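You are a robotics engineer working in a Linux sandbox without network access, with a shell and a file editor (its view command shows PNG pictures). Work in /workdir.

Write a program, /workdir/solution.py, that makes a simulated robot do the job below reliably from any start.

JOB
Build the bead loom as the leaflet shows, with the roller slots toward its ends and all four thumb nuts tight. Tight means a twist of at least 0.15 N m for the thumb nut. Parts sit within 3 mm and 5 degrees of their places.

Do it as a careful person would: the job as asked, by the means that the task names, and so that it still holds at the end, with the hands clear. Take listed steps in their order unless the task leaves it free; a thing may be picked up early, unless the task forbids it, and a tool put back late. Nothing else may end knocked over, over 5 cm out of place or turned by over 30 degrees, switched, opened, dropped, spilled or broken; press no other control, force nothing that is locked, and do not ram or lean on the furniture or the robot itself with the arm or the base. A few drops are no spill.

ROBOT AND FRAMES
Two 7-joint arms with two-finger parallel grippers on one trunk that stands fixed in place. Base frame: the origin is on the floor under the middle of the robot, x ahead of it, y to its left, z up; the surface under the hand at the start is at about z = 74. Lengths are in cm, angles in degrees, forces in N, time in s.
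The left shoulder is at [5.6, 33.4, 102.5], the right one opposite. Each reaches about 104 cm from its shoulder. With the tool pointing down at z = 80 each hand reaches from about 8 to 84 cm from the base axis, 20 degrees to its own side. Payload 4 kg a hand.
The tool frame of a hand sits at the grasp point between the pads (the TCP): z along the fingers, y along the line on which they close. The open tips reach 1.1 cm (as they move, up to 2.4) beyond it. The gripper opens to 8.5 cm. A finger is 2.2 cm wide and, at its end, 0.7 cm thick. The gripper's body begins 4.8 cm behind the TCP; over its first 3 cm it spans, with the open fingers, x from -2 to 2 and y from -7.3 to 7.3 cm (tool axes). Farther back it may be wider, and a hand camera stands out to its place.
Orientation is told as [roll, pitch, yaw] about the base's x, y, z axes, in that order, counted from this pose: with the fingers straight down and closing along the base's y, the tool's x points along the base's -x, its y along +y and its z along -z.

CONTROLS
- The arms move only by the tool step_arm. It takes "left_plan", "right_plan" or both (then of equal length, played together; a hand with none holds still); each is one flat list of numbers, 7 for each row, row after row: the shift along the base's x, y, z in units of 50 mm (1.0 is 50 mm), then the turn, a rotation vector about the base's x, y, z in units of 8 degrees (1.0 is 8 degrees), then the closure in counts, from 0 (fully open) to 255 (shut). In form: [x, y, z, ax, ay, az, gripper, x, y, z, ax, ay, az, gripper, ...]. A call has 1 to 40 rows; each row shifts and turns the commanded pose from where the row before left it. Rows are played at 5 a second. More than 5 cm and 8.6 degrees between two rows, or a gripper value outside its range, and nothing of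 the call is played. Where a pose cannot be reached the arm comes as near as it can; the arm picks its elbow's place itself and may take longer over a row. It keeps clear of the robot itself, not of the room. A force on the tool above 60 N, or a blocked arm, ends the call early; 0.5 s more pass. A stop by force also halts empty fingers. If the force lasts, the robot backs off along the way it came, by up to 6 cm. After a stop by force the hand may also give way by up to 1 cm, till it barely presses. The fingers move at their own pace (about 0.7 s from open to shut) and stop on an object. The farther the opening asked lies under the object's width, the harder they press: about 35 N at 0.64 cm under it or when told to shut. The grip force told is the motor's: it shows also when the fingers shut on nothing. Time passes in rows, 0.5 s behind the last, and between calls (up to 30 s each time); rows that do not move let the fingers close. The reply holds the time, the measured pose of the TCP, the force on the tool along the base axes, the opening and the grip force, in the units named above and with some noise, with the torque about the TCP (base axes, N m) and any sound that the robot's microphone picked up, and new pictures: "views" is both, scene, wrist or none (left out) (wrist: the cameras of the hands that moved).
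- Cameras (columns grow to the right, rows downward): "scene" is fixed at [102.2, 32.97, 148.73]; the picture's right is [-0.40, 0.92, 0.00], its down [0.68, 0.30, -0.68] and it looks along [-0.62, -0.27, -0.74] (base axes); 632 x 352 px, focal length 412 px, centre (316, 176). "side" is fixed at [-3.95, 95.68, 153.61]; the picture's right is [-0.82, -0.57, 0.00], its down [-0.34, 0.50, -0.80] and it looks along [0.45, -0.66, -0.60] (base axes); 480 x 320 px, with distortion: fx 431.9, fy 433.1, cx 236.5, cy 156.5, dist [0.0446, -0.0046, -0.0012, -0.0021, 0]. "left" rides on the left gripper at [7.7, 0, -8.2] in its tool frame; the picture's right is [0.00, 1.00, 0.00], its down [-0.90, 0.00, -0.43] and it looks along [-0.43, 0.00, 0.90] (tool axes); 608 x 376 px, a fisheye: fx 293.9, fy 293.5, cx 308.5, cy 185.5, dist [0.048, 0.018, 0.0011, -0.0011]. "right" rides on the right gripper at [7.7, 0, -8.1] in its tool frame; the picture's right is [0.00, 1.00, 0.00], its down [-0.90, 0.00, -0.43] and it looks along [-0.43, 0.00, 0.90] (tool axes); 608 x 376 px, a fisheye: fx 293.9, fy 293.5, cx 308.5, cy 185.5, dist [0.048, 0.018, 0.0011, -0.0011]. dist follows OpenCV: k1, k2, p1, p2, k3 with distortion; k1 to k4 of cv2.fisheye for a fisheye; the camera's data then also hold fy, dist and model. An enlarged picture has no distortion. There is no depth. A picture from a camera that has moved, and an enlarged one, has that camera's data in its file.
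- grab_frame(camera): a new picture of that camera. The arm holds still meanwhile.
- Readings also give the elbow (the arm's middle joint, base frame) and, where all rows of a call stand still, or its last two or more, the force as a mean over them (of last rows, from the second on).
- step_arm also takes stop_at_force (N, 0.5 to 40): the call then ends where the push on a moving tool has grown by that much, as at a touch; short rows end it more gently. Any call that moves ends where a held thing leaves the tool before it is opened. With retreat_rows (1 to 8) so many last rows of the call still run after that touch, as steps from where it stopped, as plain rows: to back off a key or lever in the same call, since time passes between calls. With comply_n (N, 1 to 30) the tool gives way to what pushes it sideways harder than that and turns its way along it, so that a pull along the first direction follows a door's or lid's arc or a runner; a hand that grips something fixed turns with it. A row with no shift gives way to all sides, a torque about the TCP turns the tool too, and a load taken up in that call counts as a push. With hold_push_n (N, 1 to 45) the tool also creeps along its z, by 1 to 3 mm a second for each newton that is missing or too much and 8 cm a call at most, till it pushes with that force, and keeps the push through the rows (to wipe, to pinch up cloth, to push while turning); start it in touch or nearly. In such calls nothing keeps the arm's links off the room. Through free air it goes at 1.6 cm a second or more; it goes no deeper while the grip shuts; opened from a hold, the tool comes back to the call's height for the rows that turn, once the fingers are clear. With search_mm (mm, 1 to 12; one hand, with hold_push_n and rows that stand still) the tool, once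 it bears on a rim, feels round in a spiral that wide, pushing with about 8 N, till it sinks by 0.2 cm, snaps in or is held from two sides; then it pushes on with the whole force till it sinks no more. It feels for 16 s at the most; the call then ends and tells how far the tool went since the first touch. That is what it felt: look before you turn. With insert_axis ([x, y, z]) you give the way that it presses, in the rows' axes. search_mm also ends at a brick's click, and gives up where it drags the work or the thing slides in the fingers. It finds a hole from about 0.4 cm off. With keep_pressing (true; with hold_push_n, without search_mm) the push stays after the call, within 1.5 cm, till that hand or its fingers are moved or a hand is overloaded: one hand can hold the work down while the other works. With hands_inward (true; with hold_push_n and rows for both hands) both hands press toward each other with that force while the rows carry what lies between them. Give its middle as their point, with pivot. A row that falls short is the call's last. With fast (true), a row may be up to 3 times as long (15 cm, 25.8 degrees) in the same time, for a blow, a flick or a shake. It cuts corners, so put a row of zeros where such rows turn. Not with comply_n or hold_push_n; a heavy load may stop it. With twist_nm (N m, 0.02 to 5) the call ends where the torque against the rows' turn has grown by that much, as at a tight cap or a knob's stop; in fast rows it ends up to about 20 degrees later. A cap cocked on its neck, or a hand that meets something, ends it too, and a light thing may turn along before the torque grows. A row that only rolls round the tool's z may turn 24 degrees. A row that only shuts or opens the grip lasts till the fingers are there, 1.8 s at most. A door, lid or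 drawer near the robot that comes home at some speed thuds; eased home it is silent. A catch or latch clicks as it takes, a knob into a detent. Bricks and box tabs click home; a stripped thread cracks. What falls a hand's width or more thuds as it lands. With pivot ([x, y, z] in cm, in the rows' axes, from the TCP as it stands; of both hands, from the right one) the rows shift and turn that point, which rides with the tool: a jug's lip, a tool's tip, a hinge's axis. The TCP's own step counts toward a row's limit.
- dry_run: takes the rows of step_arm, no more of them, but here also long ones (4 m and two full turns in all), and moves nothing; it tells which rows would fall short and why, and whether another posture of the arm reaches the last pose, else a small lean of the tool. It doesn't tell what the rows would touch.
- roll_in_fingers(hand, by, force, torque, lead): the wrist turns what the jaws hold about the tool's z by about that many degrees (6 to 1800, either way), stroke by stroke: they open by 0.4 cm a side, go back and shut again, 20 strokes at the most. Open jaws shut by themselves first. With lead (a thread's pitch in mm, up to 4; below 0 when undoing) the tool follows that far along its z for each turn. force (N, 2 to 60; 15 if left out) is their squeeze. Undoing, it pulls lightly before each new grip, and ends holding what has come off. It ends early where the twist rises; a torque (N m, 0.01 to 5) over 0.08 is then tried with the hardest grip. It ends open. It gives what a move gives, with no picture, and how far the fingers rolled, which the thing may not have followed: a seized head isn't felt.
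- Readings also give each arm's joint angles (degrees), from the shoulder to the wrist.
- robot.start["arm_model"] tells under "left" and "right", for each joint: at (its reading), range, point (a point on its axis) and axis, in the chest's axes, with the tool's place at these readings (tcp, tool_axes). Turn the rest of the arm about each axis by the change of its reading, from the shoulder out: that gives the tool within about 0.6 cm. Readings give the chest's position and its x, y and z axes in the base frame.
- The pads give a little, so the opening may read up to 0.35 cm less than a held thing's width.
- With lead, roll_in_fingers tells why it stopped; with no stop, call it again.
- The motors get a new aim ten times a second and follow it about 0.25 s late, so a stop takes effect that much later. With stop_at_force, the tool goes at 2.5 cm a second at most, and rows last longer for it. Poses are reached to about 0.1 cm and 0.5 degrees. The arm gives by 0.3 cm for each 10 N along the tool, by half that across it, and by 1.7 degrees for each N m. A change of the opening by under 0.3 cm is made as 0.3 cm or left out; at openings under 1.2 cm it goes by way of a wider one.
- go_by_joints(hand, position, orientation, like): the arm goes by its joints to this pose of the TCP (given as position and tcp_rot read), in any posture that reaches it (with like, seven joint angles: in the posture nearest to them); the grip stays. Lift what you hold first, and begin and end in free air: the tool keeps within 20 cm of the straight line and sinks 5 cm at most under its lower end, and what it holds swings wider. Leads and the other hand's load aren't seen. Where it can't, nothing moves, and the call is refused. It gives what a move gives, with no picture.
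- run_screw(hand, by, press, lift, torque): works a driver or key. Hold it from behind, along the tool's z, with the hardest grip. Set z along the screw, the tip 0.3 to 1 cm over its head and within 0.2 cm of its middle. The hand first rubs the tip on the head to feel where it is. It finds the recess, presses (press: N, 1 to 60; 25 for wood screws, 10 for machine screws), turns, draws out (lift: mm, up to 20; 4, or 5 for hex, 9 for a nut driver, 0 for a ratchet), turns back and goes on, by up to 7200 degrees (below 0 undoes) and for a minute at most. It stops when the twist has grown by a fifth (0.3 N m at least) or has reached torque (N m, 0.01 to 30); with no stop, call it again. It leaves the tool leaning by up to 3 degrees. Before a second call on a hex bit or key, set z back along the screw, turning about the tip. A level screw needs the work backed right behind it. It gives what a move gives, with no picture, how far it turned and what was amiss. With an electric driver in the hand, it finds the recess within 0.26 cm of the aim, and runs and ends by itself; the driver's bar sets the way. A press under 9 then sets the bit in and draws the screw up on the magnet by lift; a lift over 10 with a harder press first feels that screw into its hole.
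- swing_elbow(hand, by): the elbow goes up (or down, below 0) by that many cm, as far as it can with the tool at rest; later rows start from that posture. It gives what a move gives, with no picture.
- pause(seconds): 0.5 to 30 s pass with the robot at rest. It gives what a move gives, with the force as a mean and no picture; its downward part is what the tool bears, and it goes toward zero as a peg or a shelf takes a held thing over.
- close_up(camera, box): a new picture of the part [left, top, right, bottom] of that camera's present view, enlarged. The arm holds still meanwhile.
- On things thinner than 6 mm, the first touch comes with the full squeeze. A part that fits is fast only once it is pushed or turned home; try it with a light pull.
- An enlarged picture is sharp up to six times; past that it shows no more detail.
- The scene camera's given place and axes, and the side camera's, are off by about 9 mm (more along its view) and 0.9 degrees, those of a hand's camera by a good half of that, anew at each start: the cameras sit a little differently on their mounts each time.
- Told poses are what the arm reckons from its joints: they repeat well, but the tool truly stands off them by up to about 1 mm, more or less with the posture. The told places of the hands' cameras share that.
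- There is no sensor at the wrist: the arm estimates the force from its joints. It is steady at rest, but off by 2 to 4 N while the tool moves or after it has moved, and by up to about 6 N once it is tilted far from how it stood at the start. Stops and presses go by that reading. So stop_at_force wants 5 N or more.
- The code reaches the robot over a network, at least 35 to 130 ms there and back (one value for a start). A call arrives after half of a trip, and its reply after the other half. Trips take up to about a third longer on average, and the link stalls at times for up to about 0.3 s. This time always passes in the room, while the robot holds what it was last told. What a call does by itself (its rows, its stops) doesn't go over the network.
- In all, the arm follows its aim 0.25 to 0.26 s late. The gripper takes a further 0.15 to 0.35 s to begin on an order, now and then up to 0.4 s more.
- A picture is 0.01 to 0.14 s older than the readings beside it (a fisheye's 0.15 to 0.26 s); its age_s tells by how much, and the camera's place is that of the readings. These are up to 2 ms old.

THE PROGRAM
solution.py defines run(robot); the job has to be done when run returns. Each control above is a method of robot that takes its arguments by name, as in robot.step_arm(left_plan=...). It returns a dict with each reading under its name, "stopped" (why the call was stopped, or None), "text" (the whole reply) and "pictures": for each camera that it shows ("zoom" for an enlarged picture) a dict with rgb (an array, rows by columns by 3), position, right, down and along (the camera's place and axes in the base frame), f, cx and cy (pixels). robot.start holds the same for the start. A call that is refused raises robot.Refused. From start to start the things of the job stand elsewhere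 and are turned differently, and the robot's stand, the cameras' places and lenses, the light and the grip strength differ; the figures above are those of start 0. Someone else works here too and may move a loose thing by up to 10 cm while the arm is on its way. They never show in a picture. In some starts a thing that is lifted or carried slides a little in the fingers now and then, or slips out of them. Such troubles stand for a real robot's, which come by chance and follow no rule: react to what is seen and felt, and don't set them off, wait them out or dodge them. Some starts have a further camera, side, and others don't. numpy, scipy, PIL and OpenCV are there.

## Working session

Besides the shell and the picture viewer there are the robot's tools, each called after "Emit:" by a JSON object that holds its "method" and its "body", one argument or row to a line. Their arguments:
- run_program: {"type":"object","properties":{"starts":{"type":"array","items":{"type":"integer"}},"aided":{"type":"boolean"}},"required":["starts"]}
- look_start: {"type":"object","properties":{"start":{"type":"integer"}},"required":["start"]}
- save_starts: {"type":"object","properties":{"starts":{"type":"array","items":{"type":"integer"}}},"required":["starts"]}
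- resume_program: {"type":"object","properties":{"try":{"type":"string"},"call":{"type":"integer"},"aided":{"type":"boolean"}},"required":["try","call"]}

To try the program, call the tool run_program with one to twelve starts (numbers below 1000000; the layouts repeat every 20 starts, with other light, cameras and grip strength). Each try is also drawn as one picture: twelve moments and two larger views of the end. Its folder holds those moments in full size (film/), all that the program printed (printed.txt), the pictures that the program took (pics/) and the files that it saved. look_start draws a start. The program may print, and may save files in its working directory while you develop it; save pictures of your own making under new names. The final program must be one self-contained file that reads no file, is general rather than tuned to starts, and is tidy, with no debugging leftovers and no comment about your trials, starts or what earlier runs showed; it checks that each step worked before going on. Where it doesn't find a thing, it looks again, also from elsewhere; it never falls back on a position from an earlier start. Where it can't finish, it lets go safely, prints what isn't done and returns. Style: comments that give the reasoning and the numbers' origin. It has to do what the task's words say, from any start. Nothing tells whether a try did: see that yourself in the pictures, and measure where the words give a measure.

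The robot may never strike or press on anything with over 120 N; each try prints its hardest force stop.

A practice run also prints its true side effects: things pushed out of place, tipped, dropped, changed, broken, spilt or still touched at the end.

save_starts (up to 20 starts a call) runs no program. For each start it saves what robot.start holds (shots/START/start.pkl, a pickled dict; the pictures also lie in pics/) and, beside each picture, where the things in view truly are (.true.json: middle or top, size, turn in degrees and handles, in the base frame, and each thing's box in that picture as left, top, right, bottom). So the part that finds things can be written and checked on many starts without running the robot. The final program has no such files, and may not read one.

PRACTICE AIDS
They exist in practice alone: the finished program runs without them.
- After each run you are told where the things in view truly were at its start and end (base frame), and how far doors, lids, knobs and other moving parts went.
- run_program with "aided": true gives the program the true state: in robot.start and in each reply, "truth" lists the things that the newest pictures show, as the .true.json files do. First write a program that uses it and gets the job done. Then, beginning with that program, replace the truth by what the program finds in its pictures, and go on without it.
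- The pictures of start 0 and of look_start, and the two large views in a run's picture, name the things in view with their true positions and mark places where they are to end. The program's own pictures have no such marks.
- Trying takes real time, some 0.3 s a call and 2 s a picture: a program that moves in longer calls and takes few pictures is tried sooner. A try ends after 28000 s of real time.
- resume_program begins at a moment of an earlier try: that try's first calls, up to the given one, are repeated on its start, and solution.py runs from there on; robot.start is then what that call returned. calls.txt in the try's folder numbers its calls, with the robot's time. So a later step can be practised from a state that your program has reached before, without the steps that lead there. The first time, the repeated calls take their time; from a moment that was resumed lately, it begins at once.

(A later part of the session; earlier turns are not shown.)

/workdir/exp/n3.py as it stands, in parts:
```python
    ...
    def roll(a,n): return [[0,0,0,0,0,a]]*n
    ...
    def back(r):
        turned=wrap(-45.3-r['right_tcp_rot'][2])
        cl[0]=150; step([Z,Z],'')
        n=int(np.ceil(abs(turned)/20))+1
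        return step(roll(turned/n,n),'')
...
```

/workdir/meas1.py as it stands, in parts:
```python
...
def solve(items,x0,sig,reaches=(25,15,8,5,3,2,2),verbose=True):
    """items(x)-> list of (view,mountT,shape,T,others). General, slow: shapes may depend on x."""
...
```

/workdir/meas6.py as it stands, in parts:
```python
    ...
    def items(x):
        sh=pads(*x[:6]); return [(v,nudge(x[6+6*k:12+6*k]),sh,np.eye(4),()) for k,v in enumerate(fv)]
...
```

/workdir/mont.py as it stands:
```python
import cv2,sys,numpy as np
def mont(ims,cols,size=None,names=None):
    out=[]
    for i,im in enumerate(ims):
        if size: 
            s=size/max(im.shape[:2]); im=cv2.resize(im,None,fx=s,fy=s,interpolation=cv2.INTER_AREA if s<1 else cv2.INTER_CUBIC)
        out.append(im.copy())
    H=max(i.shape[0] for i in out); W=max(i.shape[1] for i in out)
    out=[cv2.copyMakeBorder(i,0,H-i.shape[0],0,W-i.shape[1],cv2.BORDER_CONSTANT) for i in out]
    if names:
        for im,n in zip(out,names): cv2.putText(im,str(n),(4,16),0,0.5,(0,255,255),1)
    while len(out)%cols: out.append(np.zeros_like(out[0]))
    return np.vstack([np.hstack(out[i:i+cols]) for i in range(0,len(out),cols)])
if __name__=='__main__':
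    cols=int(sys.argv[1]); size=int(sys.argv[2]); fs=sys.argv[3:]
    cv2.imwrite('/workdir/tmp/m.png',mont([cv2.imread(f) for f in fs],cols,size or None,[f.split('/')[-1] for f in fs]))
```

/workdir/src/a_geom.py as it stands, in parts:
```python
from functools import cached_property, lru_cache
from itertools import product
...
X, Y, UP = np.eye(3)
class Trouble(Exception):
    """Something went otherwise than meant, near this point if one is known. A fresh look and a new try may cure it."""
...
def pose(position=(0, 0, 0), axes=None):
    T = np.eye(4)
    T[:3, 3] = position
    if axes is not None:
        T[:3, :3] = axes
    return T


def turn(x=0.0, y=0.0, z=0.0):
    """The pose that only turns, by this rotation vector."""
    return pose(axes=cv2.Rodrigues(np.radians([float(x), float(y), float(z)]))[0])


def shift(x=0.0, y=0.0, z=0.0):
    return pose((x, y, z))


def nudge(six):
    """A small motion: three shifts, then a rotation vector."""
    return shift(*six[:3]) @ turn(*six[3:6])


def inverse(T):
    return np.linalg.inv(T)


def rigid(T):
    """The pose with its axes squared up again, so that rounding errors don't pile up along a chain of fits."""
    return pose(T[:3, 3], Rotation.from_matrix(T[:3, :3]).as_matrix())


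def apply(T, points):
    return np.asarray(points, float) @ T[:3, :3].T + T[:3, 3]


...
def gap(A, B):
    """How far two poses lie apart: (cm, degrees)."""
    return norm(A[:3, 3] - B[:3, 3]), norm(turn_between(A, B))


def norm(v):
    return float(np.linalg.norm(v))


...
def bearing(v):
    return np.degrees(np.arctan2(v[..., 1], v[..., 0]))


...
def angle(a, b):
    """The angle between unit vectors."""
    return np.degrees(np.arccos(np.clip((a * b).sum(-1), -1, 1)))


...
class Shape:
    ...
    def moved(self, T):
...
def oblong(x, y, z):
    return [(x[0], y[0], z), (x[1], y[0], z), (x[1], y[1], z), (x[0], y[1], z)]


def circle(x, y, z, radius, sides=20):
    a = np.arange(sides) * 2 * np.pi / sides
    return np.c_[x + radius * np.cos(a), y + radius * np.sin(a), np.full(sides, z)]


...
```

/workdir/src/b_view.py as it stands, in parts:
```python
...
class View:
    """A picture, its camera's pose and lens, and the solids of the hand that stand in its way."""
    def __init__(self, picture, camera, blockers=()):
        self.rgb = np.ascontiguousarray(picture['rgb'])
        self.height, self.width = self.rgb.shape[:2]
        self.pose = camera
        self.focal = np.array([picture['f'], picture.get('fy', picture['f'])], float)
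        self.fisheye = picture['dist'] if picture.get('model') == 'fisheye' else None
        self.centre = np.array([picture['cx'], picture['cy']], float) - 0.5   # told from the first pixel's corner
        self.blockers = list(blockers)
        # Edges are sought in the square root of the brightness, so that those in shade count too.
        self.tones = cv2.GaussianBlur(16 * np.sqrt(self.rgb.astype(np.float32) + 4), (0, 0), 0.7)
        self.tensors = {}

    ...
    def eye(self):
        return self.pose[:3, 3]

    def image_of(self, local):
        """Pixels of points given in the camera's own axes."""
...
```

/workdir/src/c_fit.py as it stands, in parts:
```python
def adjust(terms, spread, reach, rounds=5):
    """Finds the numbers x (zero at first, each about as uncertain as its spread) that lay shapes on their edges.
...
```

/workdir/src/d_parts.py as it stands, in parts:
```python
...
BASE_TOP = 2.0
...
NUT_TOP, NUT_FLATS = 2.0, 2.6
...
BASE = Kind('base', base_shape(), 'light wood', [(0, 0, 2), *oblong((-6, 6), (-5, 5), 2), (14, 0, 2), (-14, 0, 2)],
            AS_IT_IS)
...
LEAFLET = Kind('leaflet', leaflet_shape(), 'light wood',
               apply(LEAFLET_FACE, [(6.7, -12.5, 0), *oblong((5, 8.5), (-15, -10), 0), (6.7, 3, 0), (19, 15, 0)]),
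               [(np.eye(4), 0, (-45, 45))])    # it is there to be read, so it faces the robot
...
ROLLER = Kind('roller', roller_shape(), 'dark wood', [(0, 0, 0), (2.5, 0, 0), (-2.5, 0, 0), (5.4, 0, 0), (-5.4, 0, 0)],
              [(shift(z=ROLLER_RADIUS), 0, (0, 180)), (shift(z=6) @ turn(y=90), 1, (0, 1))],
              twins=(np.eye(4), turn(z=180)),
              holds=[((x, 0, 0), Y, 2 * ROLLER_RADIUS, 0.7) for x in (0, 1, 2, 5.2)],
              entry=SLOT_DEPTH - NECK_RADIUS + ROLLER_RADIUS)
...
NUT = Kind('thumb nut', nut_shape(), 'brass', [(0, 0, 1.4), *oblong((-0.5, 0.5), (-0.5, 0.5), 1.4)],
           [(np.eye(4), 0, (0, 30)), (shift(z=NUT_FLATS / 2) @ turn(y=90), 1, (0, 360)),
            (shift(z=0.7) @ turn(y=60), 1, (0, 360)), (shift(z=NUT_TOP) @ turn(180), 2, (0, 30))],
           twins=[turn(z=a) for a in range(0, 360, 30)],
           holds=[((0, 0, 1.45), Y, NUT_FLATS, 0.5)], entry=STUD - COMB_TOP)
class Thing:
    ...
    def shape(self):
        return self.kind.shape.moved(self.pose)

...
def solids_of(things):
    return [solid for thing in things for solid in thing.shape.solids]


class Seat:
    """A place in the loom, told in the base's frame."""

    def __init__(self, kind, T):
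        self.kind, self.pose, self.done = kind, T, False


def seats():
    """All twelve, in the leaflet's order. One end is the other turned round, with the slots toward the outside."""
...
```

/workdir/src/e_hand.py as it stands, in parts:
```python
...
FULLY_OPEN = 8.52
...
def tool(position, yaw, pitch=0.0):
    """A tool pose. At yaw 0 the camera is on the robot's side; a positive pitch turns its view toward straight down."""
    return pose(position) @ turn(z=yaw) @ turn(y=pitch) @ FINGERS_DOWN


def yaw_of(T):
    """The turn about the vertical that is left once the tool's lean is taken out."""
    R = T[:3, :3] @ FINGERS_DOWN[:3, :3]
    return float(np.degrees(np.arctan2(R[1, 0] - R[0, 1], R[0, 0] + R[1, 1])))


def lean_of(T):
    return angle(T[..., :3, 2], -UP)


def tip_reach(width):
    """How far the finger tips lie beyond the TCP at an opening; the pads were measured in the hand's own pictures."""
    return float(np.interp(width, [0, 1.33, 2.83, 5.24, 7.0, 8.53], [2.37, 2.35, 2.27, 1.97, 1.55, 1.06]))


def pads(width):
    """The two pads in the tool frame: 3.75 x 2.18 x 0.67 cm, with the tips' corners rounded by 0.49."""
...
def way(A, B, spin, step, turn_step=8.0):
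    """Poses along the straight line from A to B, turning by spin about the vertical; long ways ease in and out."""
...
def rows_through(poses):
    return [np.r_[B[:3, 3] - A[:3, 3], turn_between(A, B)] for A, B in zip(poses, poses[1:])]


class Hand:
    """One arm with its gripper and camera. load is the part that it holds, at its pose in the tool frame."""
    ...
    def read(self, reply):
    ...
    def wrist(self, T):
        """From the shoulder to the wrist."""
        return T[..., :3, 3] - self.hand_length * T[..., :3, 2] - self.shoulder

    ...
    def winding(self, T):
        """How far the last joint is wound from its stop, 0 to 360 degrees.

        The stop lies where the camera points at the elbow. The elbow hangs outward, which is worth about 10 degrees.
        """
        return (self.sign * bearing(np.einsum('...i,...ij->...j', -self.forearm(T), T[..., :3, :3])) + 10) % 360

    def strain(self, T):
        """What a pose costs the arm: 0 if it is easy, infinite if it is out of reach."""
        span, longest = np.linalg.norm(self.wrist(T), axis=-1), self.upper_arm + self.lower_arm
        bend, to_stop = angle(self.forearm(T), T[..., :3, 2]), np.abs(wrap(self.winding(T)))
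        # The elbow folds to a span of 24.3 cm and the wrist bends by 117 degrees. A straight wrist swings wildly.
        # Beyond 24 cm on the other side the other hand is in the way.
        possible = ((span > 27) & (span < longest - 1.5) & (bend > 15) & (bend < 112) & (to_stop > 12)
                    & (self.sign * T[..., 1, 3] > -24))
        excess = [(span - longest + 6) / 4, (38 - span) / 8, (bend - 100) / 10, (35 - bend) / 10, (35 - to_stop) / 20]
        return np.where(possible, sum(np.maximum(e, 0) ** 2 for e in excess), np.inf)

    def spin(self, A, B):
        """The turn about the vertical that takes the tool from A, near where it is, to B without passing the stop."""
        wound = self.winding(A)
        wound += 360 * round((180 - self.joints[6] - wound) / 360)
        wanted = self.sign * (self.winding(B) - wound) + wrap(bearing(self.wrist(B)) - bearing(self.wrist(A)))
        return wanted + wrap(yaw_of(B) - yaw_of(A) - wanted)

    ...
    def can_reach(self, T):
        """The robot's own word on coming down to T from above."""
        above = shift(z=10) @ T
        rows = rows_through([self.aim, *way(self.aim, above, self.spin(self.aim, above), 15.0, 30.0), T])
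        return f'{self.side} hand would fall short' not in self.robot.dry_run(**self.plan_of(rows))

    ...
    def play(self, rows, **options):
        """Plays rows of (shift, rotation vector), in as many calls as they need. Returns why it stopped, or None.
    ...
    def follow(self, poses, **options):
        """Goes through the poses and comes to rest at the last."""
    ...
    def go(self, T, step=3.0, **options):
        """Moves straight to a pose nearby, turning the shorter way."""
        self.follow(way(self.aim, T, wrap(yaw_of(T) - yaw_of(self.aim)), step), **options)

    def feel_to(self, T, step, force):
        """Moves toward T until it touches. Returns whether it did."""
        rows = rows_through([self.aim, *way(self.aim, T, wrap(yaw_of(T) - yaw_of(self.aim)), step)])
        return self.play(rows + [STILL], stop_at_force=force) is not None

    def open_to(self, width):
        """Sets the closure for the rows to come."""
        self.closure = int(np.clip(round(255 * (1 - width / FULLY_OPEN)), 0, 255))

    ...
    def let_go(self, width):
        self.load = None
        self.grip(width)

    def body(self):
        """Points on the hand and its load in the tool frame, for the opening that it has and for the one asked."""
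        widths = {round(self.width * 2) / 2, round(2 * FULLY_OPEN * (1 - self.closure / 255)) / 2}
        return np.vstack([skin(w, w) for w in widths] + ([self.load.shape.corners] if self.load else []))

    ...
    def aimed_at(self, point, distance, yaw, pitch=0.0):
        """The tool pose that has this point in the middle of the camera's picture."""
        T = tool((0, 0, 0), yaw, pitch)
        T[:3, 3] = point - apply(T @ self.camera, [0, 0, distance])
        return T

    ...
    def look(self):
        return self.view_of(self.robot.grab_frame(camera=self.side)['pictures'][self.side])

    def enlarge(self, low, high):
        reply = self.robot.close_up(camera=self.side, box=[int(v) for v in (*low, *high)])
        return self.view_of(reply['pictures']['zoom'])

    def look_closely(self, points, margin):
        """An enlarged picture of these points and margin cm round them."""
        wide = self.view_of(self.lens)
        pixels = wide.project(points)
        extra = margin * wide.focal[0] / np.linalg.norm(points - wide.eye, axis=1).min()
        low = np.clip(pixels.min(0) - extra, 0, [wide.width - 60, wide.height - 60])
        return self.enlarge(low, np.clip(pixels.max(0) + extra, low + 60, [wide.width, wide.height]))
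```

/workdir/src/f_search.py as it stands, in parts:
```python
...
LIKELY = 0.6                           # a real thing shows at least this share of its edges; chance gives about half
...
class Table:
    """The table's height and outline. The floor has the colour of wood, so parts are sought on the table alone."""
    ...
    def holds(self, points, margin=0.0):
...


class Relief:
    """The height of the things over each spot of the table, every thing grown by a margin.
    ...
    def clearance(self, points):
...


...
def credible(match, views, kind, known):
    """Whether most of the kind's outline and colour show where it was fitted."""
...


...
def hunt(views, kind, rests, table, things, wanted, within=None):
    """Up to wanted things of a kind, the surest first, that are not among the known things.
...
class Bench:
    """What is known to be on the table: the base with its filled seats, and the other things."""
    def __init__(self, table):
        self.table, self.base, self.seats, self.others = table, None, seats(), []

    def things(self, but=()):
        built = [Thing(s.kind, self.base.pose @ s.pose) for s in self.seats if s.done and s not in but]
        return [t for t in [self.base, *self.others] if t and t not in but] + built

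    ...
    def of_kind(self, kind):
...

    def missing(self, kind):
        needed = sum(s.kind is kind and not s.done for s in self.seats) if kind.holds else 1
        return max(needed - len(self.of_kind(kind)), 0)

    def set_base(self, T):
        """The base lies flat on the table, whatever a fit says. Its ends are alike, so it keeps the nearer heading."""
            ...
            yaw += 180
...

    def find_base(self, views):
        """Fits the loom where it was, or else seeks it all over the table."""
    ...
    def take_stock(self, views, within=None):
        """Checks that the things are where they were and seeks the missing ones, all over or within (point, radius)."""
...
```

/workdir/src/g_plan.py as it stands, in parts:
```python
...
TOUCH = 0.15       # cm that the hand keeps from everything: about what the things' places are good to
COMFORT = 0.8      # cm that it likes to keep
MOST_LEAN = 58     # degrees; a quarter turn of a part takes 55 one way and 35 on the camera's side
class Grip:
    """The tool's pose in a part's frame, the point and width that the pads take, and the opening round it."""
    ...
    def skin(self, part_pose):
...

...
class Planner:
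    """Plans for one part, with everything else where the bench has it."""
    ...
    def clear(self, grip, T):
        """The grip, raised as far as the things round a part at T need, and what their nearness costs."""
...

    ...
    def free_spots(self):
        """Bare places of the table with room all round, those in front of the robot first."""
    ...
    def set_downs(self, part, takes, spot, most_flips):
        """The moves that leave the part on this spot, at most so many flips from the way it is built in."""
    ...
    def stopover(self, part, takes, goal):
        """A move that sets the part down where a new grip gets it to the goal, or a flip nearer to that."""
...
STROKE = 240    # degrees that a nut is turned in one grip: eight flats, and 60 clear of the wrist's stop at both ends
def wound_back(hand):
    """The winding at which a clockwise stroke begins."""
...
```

```bash
cd /workdir && python3 - <<'EOF'
s=open('src/d_parts.py').read()
s=s.replace('''    """A place in the loom, told in the base's frame."""

    def __init__(self, kind, T):
        self.kind, self.pose, self.done = kind, T, False
''','''    """A place in the loom, told in the base's frame. It is done once its part was seen to sit right (a nut: tight)."""

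    def __init__(self, kind, T):
        self.kind, self.pose, self.filled, self.done = kind, T, False, False
''')
open('src/d_parts.py','w').write(s)
s=open('src/f_search.py').read()
s=s.replace("if s.done and s not in but","if s.filled and s not in but").replace("s.kind is kind and not s.done for s in self.seats) if kind.holds else 1\n        return max(needed - len(self.of_kind(kind)), 0)","s.kind is kind and not s.filled for s in self.seats) if kind.holds else 1\n        return max(needed - len(self.of_kind(kind)) - (self.in_hand is kind), 0)")
s=s.replace("        self.table, self.base, self.seats, self.others = table, None, seats(), []\n","        self.table, self.base, self.seats, self.others, self.in_hand = table, None, seats(), [], None\n")
open('src/f_search.py','w').write(s)
s=open('src/g_plan.py').read()
s=s.replace("COMFORT = 0.8 ","COMFORT = 0.6 ")
open('src/g_plan.py','w').write(s)
s=open('src/e_hand.py').read()
s=s.replace("""                    & (self.sign * T[..., 1, 3] > -24))""","""                    & (self.sign * T[..., 1, 3] > -24) & (self.sign * (self.wrist(T) + self.shoulder)[..., 1] > -24))""")
s=s.replace('''    def open_to(self, width):''','''    def roll(self, degrees, step, **options):
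        """Turns the upright tool about itself, counter-clockwise from above. Returns whether it was stopped."""
        count = int(np.ceil(abs(degrees) / step))
        return count > 0 and self.play([np.r_[0, 0, 0, 0, 0, degrees / count]] * count, **options) is not None

    def open_to(self, width):''')
open('src/e_hand.py','w').write(s)
s=open('tp.py').read().replace(".done",".filled"); open('tp.py','w').write(s)
EOF
cat > src/h_job.py <<'EOF'


# ---------------------------------------------------------------------------
# The job
# ---------------------------------------------------------------------------

TABLE_HEIGHT = 74.0    # about, until it is measured
HIGH = 11.5            # long ways keep this far over the table: above the finished loom, wherever it was pushed to
GUARD = 10             # N that end a move down among things; the force reading strays by up to 6
TWIST = 0.2            # N m: more than the 0.15 asked, and less than what the weakest grip can pass on
FIRST_THREAD = 0.6     # cm over its seat at which a nut meets its thread, which has a pitch of 0.1 cm
MOST_TROUBLES = 30


class Job:
    def __init__(self, robot):
        self.hands = [Hand(robot, 'left'), Hand(robot, 'right')]
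        self.bench = Bench(None)
        self.failures = []    # (side, tool pose) of the grips that came to nothing
        self.surveys = 0

    # -- getting about --

    def travel(self, hand, target, opening=None):
        """Goes up until nothing is in the way, across, and down to the target; the opening changes on the way."""
        relief = Relief(self.bench.table.z + HIGH, self.bench.things(), 1.5)
        closure = hand.closure
        if opening:
            hand.open_to(opening)
        body, hand.closure = hand.body(), closure
        level = max(T[2, 3] - relief.clearance(apply(T, body))
                    for T in [hand.aim, *way(hand.aim, target, hand.spin(hand.aim, target), 1.5)])
        if level > hand.aim[2, 3] + 0.2:
            hand.go(shift(z=level - hand.aim[2, 3]) @ hand.aim)
        if opening:
            hand.open_to(opening)
        over = shift(z=max(level - target[2, 3], 0)) @ target
        hand.follow(way(hand.aim, over, hand.spin(hand.aim, over), 3.0 if hand.load else 4.0))
        if level > target[2, 3]:
            hand.go(target, 1.0, stop_at_force=GUARD)

    def park(self, hand):
        """Up and out to the hand's own side, where it is clear of the work and of the other arm."""
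        spot = tool((35, 42 * hand.sign, self.bench.table.z + 29), 45 * hand.sign)
        if gap(hand.pose, spot)[0] > 2:
            self.travel(hand, spot)

    def use(self, hand):
        for other in self.hands:
            if other is not hand:
                self.park(other)
        return hand

    def hand_for(self, point):
        """The hand that is busy with a part, or else the one on that side."""
        return self.use(max(self.hands, key=lambda hand: (hand.load is not None, hand.sign * point[1])))

    def vantage(self, hand, point, distance, heading, pitch=20):
        """A pose that shows the point, drawn toward the middle of the arm's range as far as need be.

        At heading 0 the camera is on the shoulder's side of the tool; a pitch of 25 looks straight down.
        """
        outward = bearing(point - hand.shoulder)
        T = hand.aimed_at(point, distance, outward + hand.sign * heading, pitch)
        pull = (apply(turn(z=outward), (40, 0, 0)) - hand.wrist(T)) * [1, 1, 0]
        relief = Relief(self.bench.table.z + HIGH, self.bench.things(), 1.5)
        poses = [pose(share * pull) @ T for share in np.linspace(0, 1, 21)]
        poses = [shift(z=max(-relief.clearance(apply(T, hand.body())), 0)) @ T for T in poses]
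        return next((T for T in poses if hand.strain(T) < 1.5), poses[-1])

    # -- getting to know the table --

    def find_table(self):
        """One look with each hand from well above all that stands on a table."""
        views = []
        for hand in reversed(self.hands):
            lookout = tool((44, 24 * hand.sign, TABLE_HEIGHT + 34), 0, 15)
            hand.go(shift(z=lookout[2, 3] - hand.aim[2, 3]) @ hand.aim)
            hand.go(lookout, 4.0)
            views.append(hand.look())
        self.bench.table = Table(views, TABLE_HEIGHT)

    def survey(self):
        """Pictures of the whole table, each with the hand that took it and its pose. No two surveys are alike."""
        table, shots = self.bench.table, []
        middle, swerve = (table.low[1] + table.high[1]) / 2, 50 * (self.surveys % 3)
        self.surveys += 1
        for hand in self.hands:
            self.use(hand)
            # The far half is seen with the camera ahead of the fingers, which would hide it otherwise.
            for deep, aside, heading in ((14, 38, 25), (14, 13, 25), (32, 12, 170), (32, 35, 170)):
                point = np.array([table.low[0] + deep, middle + hand.sign * aside, table.z])
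                self.travel(hand, self.vantage(hand, point, 38, heading + swerve), None if hand.load else FULLY_OPEN)
                shots.append((hand, hand.pose, hand.look()))
        return shots

    def calibrate(self, hand):
        """Finds how the camera truly sits on the hand, from four looks at the base and at the hand's own pads."""
        bench, stands, views, outlines = self.bench, [], [], []
        self.use(hand)
        for heading, pitch, distance in ((20, 0, 26), (90, 22, 24), (170, 10, 26), (260, -15, 28)):
            self.travel(hand, self.vantage(hand, bench.base.middle - 3 * X, distance, heading, pitch), FULLY_OPEN)
            height, width = hand.lens['rgb'].shape[:2]
            views.append(hand.enlarge(((width - height) / 2, 0), ((width + height) / 2, height)))
            stands.append(hand.pose)
            match = locate(views[-1:], BASE.shape, bench.base.pose, [2, 2, 0, 0, 0, 3], [1, 1, 1, 1, 1, 3])
            if match.share < 0.5:
                raise Trouble('the base is not where it was seen')
            outlines += match.outlines

        # The unknowns: the camera on its mount, the base on the table, and the arm's small error at each stand.
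        camera, base = hand.camera, bench.base.pose
        spread = np.array([0.6] * 6 + [1, 1, 1, 2] + [0.04, 0.04, 0.04, 0.08, 0.08, 0.08] * len(views))

        def mount(x):
            return camera @ nudge(x[:6])

        def placed(x, k):
            return stands[k] @ nudge(x[10 + 6 * k:16 + 6 * k]) @ mount(x), base @ nudge([*x[6:9], 0, 0, x[9]])

        def misfit(x):
            offs = [o.view.image_of(apply(np.linalg.solve(*placed(x, k)), o.points[::10])) - o.pixels[::10]
                    for k, o in enumerate(outlines)]
            return np.r_[np.concatenate(offs).ravel() / 3, x / spread]

        x = least_squares(misfit, np.zeros(len(spread)), x_scale=spread).x
        on_base = [(view, BASE.shape, (), partial(placed, k=k)) for k, view in enumerate(views)]
        on_pads = [(View(view.picture, camera), pads(hand.width), (), lambda x: (mount(x), np.eye(4))) for view in views]
        for terms, reach in ((on_base, 0.4), (on_base + on_pads, 0.2)):
            camera, base = mount(x), placed(x, 0)[1]
            x, share, _ = adjust(terms, spread, reach)
        if share < LIKELY:
            raise Trouble(f'the looks of the {hand.side} hand at the base disagree')
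        hand.camera, base = rigid(mount(x)), placed(x, 0)[1]
        bench.table.z = base[2, 3]
        bench.set_base(base)

    def get_to_know(self):
        bench = self.bench
        self.find_table()
        shots = self.survey()
        views = [view for _, _, view in shots]
        bench.base, bench.others = None, []
        bench.find_base(views)
        bench.others = hunt(views, LEAFLET, LEAFLET.rests, bench.table, bench.things(), 1)
        for hand in reversed(self.hands):
            self.calibrate(hand)
        for hand, stand, view in shots:
            view.pose = stand @ hand.camera
        bench.take_stock(views)

    def look_round(self, point):
        """Takes stock near a point, from two sides. 18 cm covers a part that was moved, or that fell and rolled."""
        point, views = np.r_[point[:2], self.bench.table.z], []
        hand = self.hand_for(point)
        for heading in (30, 150):
            self.travel(hand, self.vantage(hand, point, 32, heading), None if hand.load else FULLY_OPEN)
            views.append(hand.look())
        self.bench.take_stock(views, (point, 18))

    # -- close looks --

    def see_part(self, hand, part, slack):
        """Corrects a loose part's pose, which is known to about slack cm."""
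        kind, known = part.kind, solids_of(self.bench.things(but=[part]))
        view = hand.look_closely(part.shape.corners, slack + 1)
        swing = min(np.degrees(slack / kind.radius), 15)
        match = locate([view], kind.shape, part.pose, [slack, slack, 0, 0, 0, swing], [0.5, 0.5, 0.1, 1, 1, 5],
                       known, pose(part.middle))
        if not credible(match, [view], kind, known):
            raise Trouble(f'a {kind.name} is not where it was seen', part.middle)
        part.pose = match.pose

    def see_load(self, hand, view):
        """Corrects the pose of the part in the fingers. It can slide along the pads and swing between them."""
        load, between_pads = hand.load, hand.pose @ shift(z=1.5)
        for slide, swing in ((0.5, 6), (1.5, 45)):
            match = locate([view], load.kind.shape, hand.pose @ load.pose, [slide, 0, slide, 0, swing, 0],
                           [0.3, 0.05, 0.3, 0.5, 3, 0.5], frame=between_pads)
            if credible(match, [view], load.kind, ()):
                load.pose = inverse(hand.pose) @ match.pose
                return
        raise Trouble(f'the {load.kind.name} in the fingers is not to be made out')

    def see_loom(self, view, seat, part):
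        """The base's pose as this picture has it near the seat, with the seat's part in the way.

        What is read off one picture shares that picture's errors, so they drop out between part and seat.
        """
        bench = self.bench
        match = locate([view], bench.loom(but=[seat]), bench.base.pose, [0.5, 0.5, 0, 0, 0, 2],
                       [0.3, 0.3, 0.1, 0.1, 0.1, 1], solids_of([part, *bench.others]),
                       pose((bench.base.pose @ seat.pose)[:3, 3]))
        if match.share < LIKELY:
            raise Trouble('the loom is not where it was seen', bench.base.middle)
        bench.set_base(match.pose)
        return match.pose

    def round_seat(self, seat):
        """Points that frame a seat's part and the end of the base that it belongs to."""
        end = np.sign(seat.pose[0, 3])
        return apply(self.bench.base.pose, [*oblong((7 * end, 15 * end), (-6.2, 6.2), BASE_TOP),
                                            *apply(seat.pose, seat.kind.shape.corners)])

    def see_seated(self, hand, seat):
        """A filled seat's pose, and its part's pose in it. A part that doesn't sit there counts as loose again."""
        bench, kind = self.bench, seat.kind
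        view = hand.look_closely(self.round_seat(seat), 0.5)
        loom = self.see_loom(view, seat, Thing(kind, bench.base.pose @ seat.pose))
        goal, known = loom @ seat.pose, bench.loom(but=[seat]).moved(loom).solids
        up = FIRST_THREAD / 2 if kind is NUT else 0    # a nut may be anywhere on its thread, and turned any way
        match = locate([view], kind.shape, shift(z=up) @ goal, [0.2, 0.2, 0.2 + up, 0, 0, 15 if up else 0],
                       [0.2, 0.2, 0.3, 2, 2, 10], known)
        off = inverse(goal) @ match.pose
        # The job allows 3 mm and 5 degrees; a look is good to about 0.5 mm and 1 degree.
        askew = angle(off[:3, 2], UP) if up else gap(goal, match.pose)[1]
        beside = norm(off[:3, 3] - np.clip(off[2, 3], 0, 2 * up) * UP)
        if not credible(match, [view], kind, known) or beside > 0.24 or askew > 4:
            seat.filled = False
            raise Trouble(f'a {kind.name} does not sit in its place', goal[:3, 3])
        return goal, off

    # -- handling parts --

    def take(self, move, planner):
        """Takes a part, after a look from nearby and another with the fingers already round it."""
        hand, part, grip = move.hand, move.part, move.grip
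        self.failures.append((hand.side, part.pose @ grip.pose))    # until it has worked
        stand = part.pose @ grip.pose @ shift(z=-7)
        deficit = -planner.soft.clearance(apply(stand, skin(grip.opening, grip.width)))
        self.travel(hand, shift(z=max(deficit, 0)) @ stand, grip.opening)
        self.see_part(hand, part, 0.8)
        grip, _ = planner.clear(grip, part.pose)
        if not grip:
            raise Trouble(f'a {part.kind.name} lies too near to something for the grip that was meant')
        hand.go(shift(z=7) @ part.pose @ grip.pose)
        hand.go(part.pose @ grip.pose, 1.0, stop_at_force=GUARD)
        self.see_part(hand, part, 0.4)
        hand.go(part.pose @ grip.pose, 0.5, stop_at_force=GUARD) if False else None
        hand.grip(0)
        if abs(hand.width - grip.width) > 0.35:
            hand.let_go(grip.opening)
            raise Trouble(f'the fingers did not close on a {part.kind.name} as they should', part.middle)
        self.failures.pop()
        self.bench.others.remove(part)
        self.bench.in_hand = part.kind
        hand.load, hand.load_width = Thing(part.kind, inverse(grip.pose)), hand.width
        hand.go(shift(z=2.5) @ hand.aim, 1.0)

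    def release(self, hand, opening):
        self.bench.in_hand = None
        hand.let_go(opening)
        hand.go(shift(z=6) @ hand.aim, 1.5)

    def tool_for(self, hand, goal):
        """The tool pose that has the load at the goal, if the arm can take it and it is clear."""
        T = goal @ inverse(hand.load.pose)
        relief = Relief(self.bench.table.z, self.bench.things())
        if not np.isfinite(hand.strain(T)) or relief.clearance(apply(T, skin(*[round(hand.width, 1)] * 2))) < -0.1:
            raise Trouble(f'the {hand.load.kind.name} has shifted too far in the fingers')
        return T

    def set_down(self, move, look=True):
        """Leaves the load on the table, let down until it touches."""
        hand = move.hand
        T = move.goal @ inverse(hand.load.pose)
        self.travel(hand, shift(z=3) @ T)
        if look:
            self.see_load(hand, hand.look_closely(apply(hand.pose, hand.load.shape.corners), 1.5))
            T = self.tool_for(hand, move.goal)
            hand.go(shift(z=1.5) @ T, 1.0, stop_at_force=GUARD)
        hand.feel_to(shift(z=-1) @ T, 0.3, 6)
        self.bench.others.append(Thing(hand.load.kind, hand.pose @ hand.load.pose))
        self.release(hand, move.grip.opening)

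    def put_aside(self, hand):
        """Frees the hand of a part that it can't go on with, on the nearest good spot."""
        part = Thing(hand.load.kind, hand.pose @ hand.load.pose)
        width = round(hand.load_width, 1)
        grip = Grip(inverse(hand.load.pose), apply(inverse(hand.load.pose), UP), width, width + 1.2, 0)
        planner = Planner(self.bench, part, [hand], self.failures)
        for spot in planner.free_spots():
            for move in planner.set_downs(part, {hand: [(grip, 0)]}, spot, 2)[:3]:
                if hand.can_reach(move.goal @ grip.pose):
                    return self.set_down(move, look=False)
        raise Trouble(f'there is no room to set a {part.kind.name} down')

    def insert(self, move, seat):
        """Lowers the load into its seat, steered by pictures that show both. Returns the seat's pose as last seen."""
        hand, kind, loom = move.hand, seat.kind, self.bench.base.pose
        place = inverse(loom) @ move.goal
        self.travel(hand, shift(z=kind.entry + 3) @ move.goal @ inverse(hand.load.pose))
        for _ in range(8):
            view = hand.look_closely(np.vstack([self.round_seat(seat), apply(hand.pose, hand.load.shape.corners)]), 0.5)
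            self.see_load(hand, view)
            loom = self.see_loom(view, seat, Thing(kind, hand.pose @ hand.load.pose))
            T = self.tool_for(hand, loom @ place)
            ready = shift(z=kind.entry + 0.4) @ T
            off, turned = gap(hand.pose, ready)
            hand.go(shift(z=max(hand.aim[2, 3] - ready[2, 3], 0)) @ ready, 1.0)    # across first, then down
            if off > 0.3 or turned > 2:
                hand.go(ready, 1.0, stop_at_force=GUARD)
                continue
            hand.feel_to(shift(z=-0.4) @ T, 0.3, 6 if kind is NUT else 9)
            if hand.pose[2, 3] - T[2, 3] < (FIRST_THREAD if kind is NUT else 0) + 0.25:
                return loom @ seat.pose
            hand.go(ready, 1.0)
        raise Trouble(f'a {kind.name} would not go into its place')

    def start_nut(self, hand, stud):
        """The first stroke, about the stud and not about the tool: the nut may sit off the middle of the pads."""
        if lean_of(hand.pose) > 6:
            raise Trouble('a nut sits askew in the fingers')
        pressed = shift(z=-0.1) @ hand.aim    # 3 N, so that the thread catches
        room = STROKE + hand.sign * (hand.winding(hand.pose) - wound_back(hand))
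        poses = [stud @ shift(z=-a / 3600) @ turn(z=-a) @ inverse(stud) @ pressed for a in np.arange(0, room, 7.5)]
        hand.play(rows_through([hand.aim, *poses]))
        self.bench.in_hand = None
        hand.let_go(NUT_OPENING)

    def nut_grip(self, hand, nut):
        """The upright tool pose round a nut on its stud, across flats, with the wrist wound back."""
        point, _, width, past = NUT.holds[0]
        position = nut[:3, 3] + (point[2] - past + tip_reach(width)) * UP
        poses = [tool(position, bearing(nut[:3, 0]) + a) for a in range(0, 360, 30)]
        return min(poses, key=lambda T: abs(hand.winding(T) - wound_back(hand)))

    def tighten(self, hand, seat):
        """Runs a nut down in strokes, with a look before each, and pulls it up once it meets the comb."""
        stud, stopped = self.bench.base.pose @ seat.pose, False
        for _ in range(20):    # six turns take nine strokes
            T = self.nut_grip(hand, stud)
            hand.go(tool(np.r_[T[:2, 3], hand.aim[2, 3]], yaw_of(hand.aim)), 1.0)
            hand.roll(hand.spin(hand.aim, T), 20)
            stud, nut = self.see_seated(hand, seat)
            hand.go(self.nut_grip(hand, stud @ nut), 1.0, stop_at_force=GUARD)
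            hand.grip(0)
            if abs(hand.width - NUT_FLATS) > 0.35:
                hand.let_go(NUT_OPENING)
                raise Trouble('the fingers did not close on a nut as they should', stud[:3, 3])
            if not (stopped and nut[2, 3] < 0.2):
                hand.play([np.r_[0, 0, -0.07, 0, 0, 0]])    # what the stroke will sink
                stopped = hand.roll(-STROKE, 20, twist_nm=TWIST)
            elif hand.roll(-60, 1.5, twist_nm=TWIST):
                # A stop lets the wrist spring back, which can ease the nut. So the last thing that the nut
                # feels is a turn onward, and the fingers open while that goes on.
                hand.roll(-9, 1.5)
                hand.open_to(NUT_OPENING)
                hand.roll(-6, 1)
                hand.let_go(NUT_OPENING)
                seat.done = True
                return
            else:
                stopped = False
            hand.let_go(NUT_OPENING)
        raise Trouble('a nut does not come tight')

    def finish(self, seat, hand=None):
        """Makes sure of a filled seat. The hand that has just filled it is still there."""
        goal = self.bench.base.pose @ seat.pose
        if seat.kind is NUT:
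            if not hand:
                hand = self.use(min(self.hands, key=lambda h: h.strain(shift(z=7) @ self.nut_grip(h, goal))))
                self.travel(hand, shift(z=7) @ self.nut_grip(hand, goal), NUT_OPENING)
                stud, nut = self.see_seated(hand, seat)
                hand.go(shift(z=7) @ self.nut_grip(hand, stud @ nut))
                hand.go(self.nut_grip(hand, stud @ nut), 1.0, stop_at_force=GUARD)
            self.tighten(hand, seat)
            hand.go(shift(z=6) @ hand.aim, 1.5)
        else:
            if not hand:
                hand = self.hand_for(goal[:3, 3])
                self.travel(hand, self.vantage(hand, goal[:3, 3], 22, 60, 0), FULLY_OPEN)
            self.see_seated(hand, seat)
            seat.done = True

    def choose(self, kind):
        """The next move for a kind, its planner, and the seat that it fills (None if the part stops over)."""
        bench = self.bench
        empty = [seat for seat in bench.seats if seat.kind is kind and not seat.filled]
        parts = bench.of_kind(kind)
        planners = [Planner(bench, part, self.hands, self.failures) for part in parts]
        takes = [planner.takes(part) for planner, part in zip(planners, parts)]
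        moves = [[planner.move(part, ways, bench.base.pose @ seat.pose, kind is NUT) for seat in empty]
                 for planner, part, ways in zip(planners, parts, takes)]
        # The parts are dealt out to the seats as a whole, so that the last isn't left with one it can't reach.
        costs = np.array([[move.cost if move else 30 for move in row] for row in moves])
        for i, j in sorted(zip(*linear_sum_assignment(costs)), key=costs.__getitem__):
            if moves[i][j]:
                return moves[i][j], planners[i], empty[j]
            move = planners[i].stopover(parts[i], takes[i], bench.base.pose @ empty[j].pose)
            if move:
                return move, planners[i], None
        raise Trouble(f'no {kind.name} lies so that it can be taken', parts[0].middle)

    def fetch(self, kind):
        if not self.bench.of_kind(kind):
            self.bench.take_stock([view for _, _, view in self.survey()])
            if not self.bench.of_kind(kind):
                raise Trouble(f'no {kind.name} is to be seen')
        move, planner, seat = self.choose(kind)
        hand = self.use(move.hand)
        for T in (move.part.pose @ move.grip.pose, move.goal @ move.grip.pose):
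            if not hand.can_reach(T):
                self.failures.append((hand.side, T))
                raise Trouble(f'the {hand.side} arm has no posture for the grip that was meant')
        self.take(move, planner)
        if not seat:
            return self.set_down(move)
        goal = self.insert(move, seat)
        if kind is NUT:
            self.start_nut(hand, goal)
        else:
            self.release(hand, move.grip.opening)
        seat.filled = True
        self.finish(seat, hand)

    def recover(self, trouble):
        """Gets the picture of the table right again and the hands empty."""
        self.bench.in_hand = next((hand.load.kind for hand in self.hands if hand.load), None)
        if trouble.near is not None:
            self.look_round(trouble.near)
        for hand in self.hands:
            if hand.load:
                self.put_aside(hand)

    def work(self):
        """Fills the seats in the leaflet's order, and looks all of them over once more at the end."""
        known, trouble, troubles, looked_over = False, None, 0, False
        while troubles < MOST_TROUBLES:
            try:
                if not known:
                    self.get_to_know()
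                    known = True
                elif trouble:
                    self.recover(trouble)
                trouble = None
                seat = min((s for s in self.bench.seats if not s.done), key=lambda s: not s.filled, default=None)
                if seat and seat.filled:
                    self.finish(seat)
                elif seat:
                    self.fetch(seat.kind)
                elif looked_over:
                    return
                else:
                    looked_over = True
                    for seat in self.bench.seats:
                        seat.done = seat.kind is not ROLLER
            except Trouble as new:
                trouble, troubles = new, troubles + 1
                print(f'Trouble: {trouble}.')


NUT_OPENING = 3.8


def run(robot):
    job = Job(robot)
    job.work()
    for hand in job.hands:
        job.park(hand)
    undone = [seat.kind.name for seat in job.bench.seats if not seat.done]
    print(f'Not done: {", ".join(undone)}.' if undone else 'The loom is built and its four nuts are tight.')
EOF
python3 - <<'EOF'
s=open('/workdir/src/a_geom.py').read().replace("cached_property, lru_cache","cached_property, lru_cache, partial"); open('/workdir/src/a_geom.py','w').write(s)
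s=open('/workdir/src/b_view.py').read().replace("        self.rgb = np.ascontiguousarray(picture['rgb'])","        self.picture, self.rgb = picture, np.ascontiguousarray(picture['rgb'])"); open('/workdir/src/b_view.py','w').write(s)
s=open('/workdir/src/h_job.py').read().replace("        hand.go(part.pose @ grip.pose, 0.5, stop_at_force=GUARD) if False else None\n","        hand.go(part.pose @ grip.pose, 0.5, stop_at_force=GUARD)\n"); open('/workdir/src/h_job.py','w').write(s)
EOF
cat > exp/dbg.py <<'EOF'


# ======== development wrappers ========
import pickle, builtins, time, traceback, sys
_LOG=open('log.txt','w'); _N=[0]; _S=dict(clock=0,calls=0,truth=[],t0=time.time(),where='')
np.set_printoptions(precision=2,suppress=True,linewidth=200)
def log(*a): builtins.print(f"{_S['clock']:6.0f} #{_S['calls']}",*a,file=_LOG,flush=True)
def print(*a): log('PRINT',*a); builtins.print(f"{_S['clock']:.0f}",*a)
def extra(reply): return [l for l in reply['text'].split('\n') if not l.startswith(('left_','right_','chest','clock','left joints','right joints','truth'))]
def show(name,*ms):
    ims={}
    for m in ms:
      for o in (m.outlines if hasattr(m,'outlines') else m):
        im=ims.setdefault(id(o.view),o.view.rgb[:,:,::-1].copy()); off,w=o.match(2)
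        for p,k,ww in zip(o.pixels,off,w):
            cv2.circle(im,(int(p[0]*16),int(p[1]*16)),14,(0,255,0) if ww>0 and abs(k)<1.25 else (0,0,255),-1,cv2.LINE_AA,4)
    for im in ims.values():
        cv2.imwrite(f'd{_N[0]:03d}_{name}.jpg',im,[cv2.IMWRITE_JPEG_QUALITY,80]); _N[0]+=1
    return _N[0]-1
def six(T): return np.r_[T[:3,3],Rotation.from_matrix(T[:3,:3]).as_rotvec(degrees=True)]
class Budget(BaseException): pass
class Proxy:
    def __init__(s,r): s._r=r; s.start=r.start; s.Refused=r.Refused
    def __getattr__(s,n):
        f=getattr(s._r,n)
        def call(**k):
            _S['calls']+=1
            if _S['calls']>_S.get('most',2500) or time.time()-_S['t0']>_S.get('secs',4000): raise Budget()
            r=f(**k)
            _S['clock']=r.get('clock',_S['clock'])
            if r.get('truth'): _S['truth']=r['truth']
            if n in('step_arm','dry_run'):
                e=[l[:170] for l in extra(r) if 'every row is in reach' not in l]
                if e:
                    sd='left' if 'left_plan' in k else 'right'
                    log('   ',n,{a:b for a,b in k.items() if 'plan' not in a},e,r.get(sd+'_position'),r.get(sd+'_contact_force'),r.get(sd+'_grip_width'))
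            return r
        return call
_locate=locate
def locate(views,shape,guess,*a,**k):
    m=_locate(views,shape,guess,*a,**k); who=sys._getframe(1).f_code.co_name
    log('  ',who,six(inverse(guess)@m.pose),f'sh {m.share:.2f} n {m.count} d{show(who,m):03d}'); return m
def _trace(cls,name,after=None):
    f=getattr(cls,name)
    def g(self,*a,**k):
        def d(x):
            if isinstance(x,Hand): return x.side
            if isinstance(x,Move): return f'{x.hand.side} {x.part.kind.name} {x.part.middle}>{x.goal[:3,3]} cost {x.cost:.1f} lean {lean_of(x.part.pose@x.grip.pose):.0f}/{lean_of(x.goal@x.grip.pose):.0f} wind {x.hand.winding(x.part.pose@x.grip.pose):.0f}/{x.hand.winding(x.goal@x.grip.pose):.0f} open {x.grip.opening:.1f}'
            if isinstance(x,Seat): return f'{x.kind.name}@{x.pose[:2,3]}'
            if isinstance(x,Kind): return x.name
            if isinstance(x,np.ndarray) and x.size==3: return x
            return ''
        log(name,*map(d,a)); t=time.time(); r=f(self,*a,**k)
        if after: after(self,r,*a)
        return r
    setattr(cls,name,g)
def _stock(b,r,*a):
    log('  base',six(b.base.pose),'table',b.table.low,b.table.high,round(b.table.z,2))
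    for t in b.others: log('    ',t.kind.name,t.middle,f'yaw {bearing(t.pose[:3,0]):.0f} tilt {angle(t.pose[:3,2],UP):.0f}')
    pickle.dump([dict(pic=v.picture,pose=v.pose,blockers=v.blockers) for v in a[0]],open(f"stock{_S['calls']:04d}.pkl",'wb'))
for _n in('find_table','survey','look_round','take','set_down','put_aside','insert','start_nut','tighten','finish'): _trace(Job,_n)
_trace(Job,'calibrate',lambda s,r,h: log('  camera',six(h.camera),'base',six(s.bench.base.pose)))
_trace(Job,'see_seated',lambda s,r,h,seat: log('  seated',six(r[1])))
_trace(Bench,'take_stock',_stock)
_run=run
def run(robot):
    try: (main if 'main' in globals() else _run)(Proxy(robot))
    except Budget: print('BUDGET')
    except Exception: log(traceback.format_exc()); builtins.print(traceback.format_exc()[-600:])
    log('real',round(time.time()-_S['t0']))
EOF
cat > exp/o1.py <<'EOF'
def main(robot):
    _S['most']=200
    j=Job(robot); j.get_to_know()
EOF
./build.sh "exp/dbg.py exp/o1.py" && python3 -c "import solution"; rm -f log.txt
```

```text
(no output)
```

Emit:
{"method": "run_program", "body": {
  "starts": [0,5]
}}

```text
start 0: the program ran to its end; ended at 37 s after 24 calls; force stops 0; side effects: none; picture: runs/015_start0/film.png
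truly, at the start (base frame, cm): loom base middle [59.2, 7.7, 75.0], turned 90.0 degrees; loom cheek middle [44.1, 31.5, 79.0], turned -98.0 degrees; loom cheek middle [49.6, 30.7, 79.0], turned -98.0 degrees; loom cheek middle [55.2, 29.9, 79.0], turned -98.0 degrees; loom cheek middle [60.7, 29.2, 79.0], turned -98.0 degrees; warp roller middle [61.8, -12.9, 75.8], turned -85.0 degrees; warp comb middle [40.7, 8.0, 74.9], turned -61.0 degrees; warp roller middle [54.4, -29.1, 75.2], turned -160.0 degrees; warp comb middle [44.7, -13.4, 74.9], turned 78.0 degrees; thumb nut middle [51.8, 38.8, 75.0], turned -146.0 degrees; thumb nut middle [69.4, 15.9, 75.0], turned 61.0 degrees; thumb nut middle [45.6, -4.4, 75.0], turned -65.0 degrees; thumb nut middle [69.1, 6.8, 75.0], turned 139.0 degrees; cheek rack middle [52.4, 30.3, 74.8], turned -98.0 degrees; roller rest middle [62.1, -15.9, 74.5], turned -85.0 degrees
truly, at the end (base frame, cm): loom base middle [59.2, 7.7, 75.0], turned 90.0 degrees; loom cheek middle [44.1, 31.5, 79.0], turned -98.0 degrees; loom cheek middle [49.6, 30.7, 79.0], turned -98.0 degrees; loom cheek middle [55.2, 29.9, 79.0], turned -98.0 degrees; loom cheek middle [60.7, 29.2, 79.0], turned -98.0 degrees; warp roller middle [61.8, -12.9, 75.8], turned -85.0 degrees; warp comb middle [40.7, 8.0, 74.9], turned -61.0 degrees; warp roller middle [54.4, -29.1, 75.2], turned -160.0 degrees; warp comb middle [44.7, -13.4, 74.9], turned 78.0 degrees; thumb nut middle [51.8, 38.8, 75.0], turned -146.0 degrees; thumb nut middle [69.4, 15.9, 75.0], turned 61.0 degrees; thumb nut middle [45.6, -4.4, 75.0], turned -65.0 degrees; thumb nut middle [69.1, 6.8, 75.0], turned 139.0 degrees; roller rest middle [62.1, -15.9, 74.5], turned -85.0 degrees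; cheek rack middle [52.4, 30.3, 74.8], turned -98.0 degrees
Traceback (most recent call last):
  File "solution.py", line 1798, in run
    try: (main if 'main' in globals() else _run)(Proxy(robot))
         ~~~~~~~~~~~~~~~~~~~~~~~~~~~~~~~~~~~~~~~^^^^^^^^^^^^^^
  File "solution.py", line 1804, in main
    j=Job(robot); j.get_to_know()
                  ~~~~~~~~~~~~~^^
  File "solution.py", line 1412, in get_to_know
    bench.find_base(views)
    ~~~~~~~~~~~~~~~^^^^^^^
  File "solution.py", line 1076, in find_base
    raise Trouble('the base is not to be seen')
<run_path>.Trouble: the base is not to be seen

start 5: the program ran to its end; ended at 36 s after 24 calls; force stops 0; side effects: none; picture: runs/015_start5/film.png
truly, at the start (base frame, cm): loom base middle [59.0, -0.8, 75.0], turned -113.0 degrees; loom cheek middle [49.7, 24.3, 79.0], turned -87.0 degrees; loom cheek middle [55.3, 24.6, 79.0], turned -87.0 degrees; loom cheek middle [60.9, 24.9, 79.0], turned -87.0 degrees; loom cheek middle [66.5, 25.2, 79.0], turned -87.0 degrees; warp roller middle [54.0, -38.0, 75.2], turned 62.0 degrees; warp comb middle [42.5, -19.2, 74.9], turned 11.0 degrees; warp roller middle [79.8, -31.5, 75.2], turned 44.0 degrees; warp comb middle [40.4, -32.5, 74.9], turned -176.0 degrees; thumb nut middle [39.4, 11.9, 75.0], turned 66.0 degrees; thumb nut middle [41.0, 20.9, 75.0], turned -169.0 degrees; thumb nut middle [36.7, -8.2, 75.0], turned -98.0 degrees; thumb nut middle [43.9, -9.6, 75.0], turned -7.0 degrees; cheek rack middle [58.1, 24.7, 74.8], turned -87.0 degrees; roller rest middle [62.0, -26.5, 74.5], turned -90.0 degrees; leaflet middle [82.9, -1.0, 87.3], turned -90.0 degrees
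truly, at the end (base frame, cm): loom base middle [59.0, -0.8, 75.0], turned -113.0 degrees; loom cheek middle [49.7, 24.3, 79.0], turned -87.0 degrees; loom cheek middle [55.3, 24.6, 79.0], turned -87.0 degrees; loom cheek middle [60.9, 24.9, 79.0], turned -87.0 degrees; loom cheek middle [66.5, 25.2, 79.0], turned -87.0 degrees; warp roller middle [54.0, -38.0, 75.2], turned 62.0 degrees; warp comb middle [42.5, -19.2, 74.9], turned 11.0 degrees; warp roller middle [79.8, -31.5, 75.2], turned 44.0 degrees; warp comb middle [40.4, -32.5, 74.9], turned -176.0 degrees; thumb nut middle [39.4, 11.9, 75.0], turned 66.0 degrees; thumb nut middle [41.0, 20.9, 75.0], turned -169.0 degrees; thumb nut middle [36.7, -8.2, 75.0], turned -98.0 degrees; thumb nut middle [43.9, -9.6, 75.0], turned -7.0 degrees; roller rest middle [62.0, -26.5, 74.5], turned -90.0 degrees; cheek rack middle [58.1, 24.7, 74.8], turned -87.0 degrees; leaflet middle [82.9, -1.0, 87.3], turned -90.0 degrees
Traceback (most recent call last):
  File "solution.py", line 1798, in run
    try: (main if 'main' in globals() else _run)(Proxy(robot))
         ~~~~~~~~~~~~~~~~~~~~~~~~~~~~~~~~~~~~~~~^^^^^^^^^^^^^^
  File "solution.py", line 1804, in main
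    j=Job(robot); j.get_to_know()
                  ~~~~~~~~~~~~~^^
  File "solution.py", line 1412, in get_to_know
    bench.find_base(views)
    ~~~~~~~~~~~~~~~^^^^^^^
  File "solution.py", line 1076, in find_base
    raise Trouble('the base is not to be seen')
<run_path>.Trouble: the base is not to be seen
```

```bash
cd /workdir && wc -l src/* solution.py; cat runs/015_start0/log.txt | head; ls runs/015_start0/pics; python3 mont.py 3 500 runs/015_start0/pics/*left.png runs/015_start0/pics/*right.png
```

```text
   209 src/a_geom.py
   130 src/b_view.py
   114 src/c_fit.py
   159 src/d_parts.py
   258 src/e_hand.py
   244 src/f_search.py
   154 src/g_plan.py
   463 src/h_job.py
  1804 solution.py
  3535 total
     0 #0 find_table
     6 #6 survey
    36 #24 Traceback (most recent call last):
  File "solution.py", line 1798, in run
    try: (main if 'main' in globals() else _run)(Proxy(robot))
         ~~~~~~~~~~~~~~~~~~~~~~~~~~~~~~~~~~~~~~~^^^^^^^^^^^^^^
  File "solution.py", line 1804, in main
    j=Job(robot); j.get_to_know()
                  ~~~~~~~~~~~~~^^
  File "solution.py", line 1412, in get_to_know
000_left.json
000_left.png
000_right.json
000_right.png
000_scene.json
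000_scene.png
000_side.json
000_side.png
003_right.json
003_right.png
007_left.json
007_left.png
010_left.json
010_left.png
013_left.json
013_left.png
015_left.json
015_left.png
018_left.json
018_left.png
022_right.json
022_right.png
024_right.json
024_right.png
027_right.json
027_right.png
029_right.json
029_right.png
```

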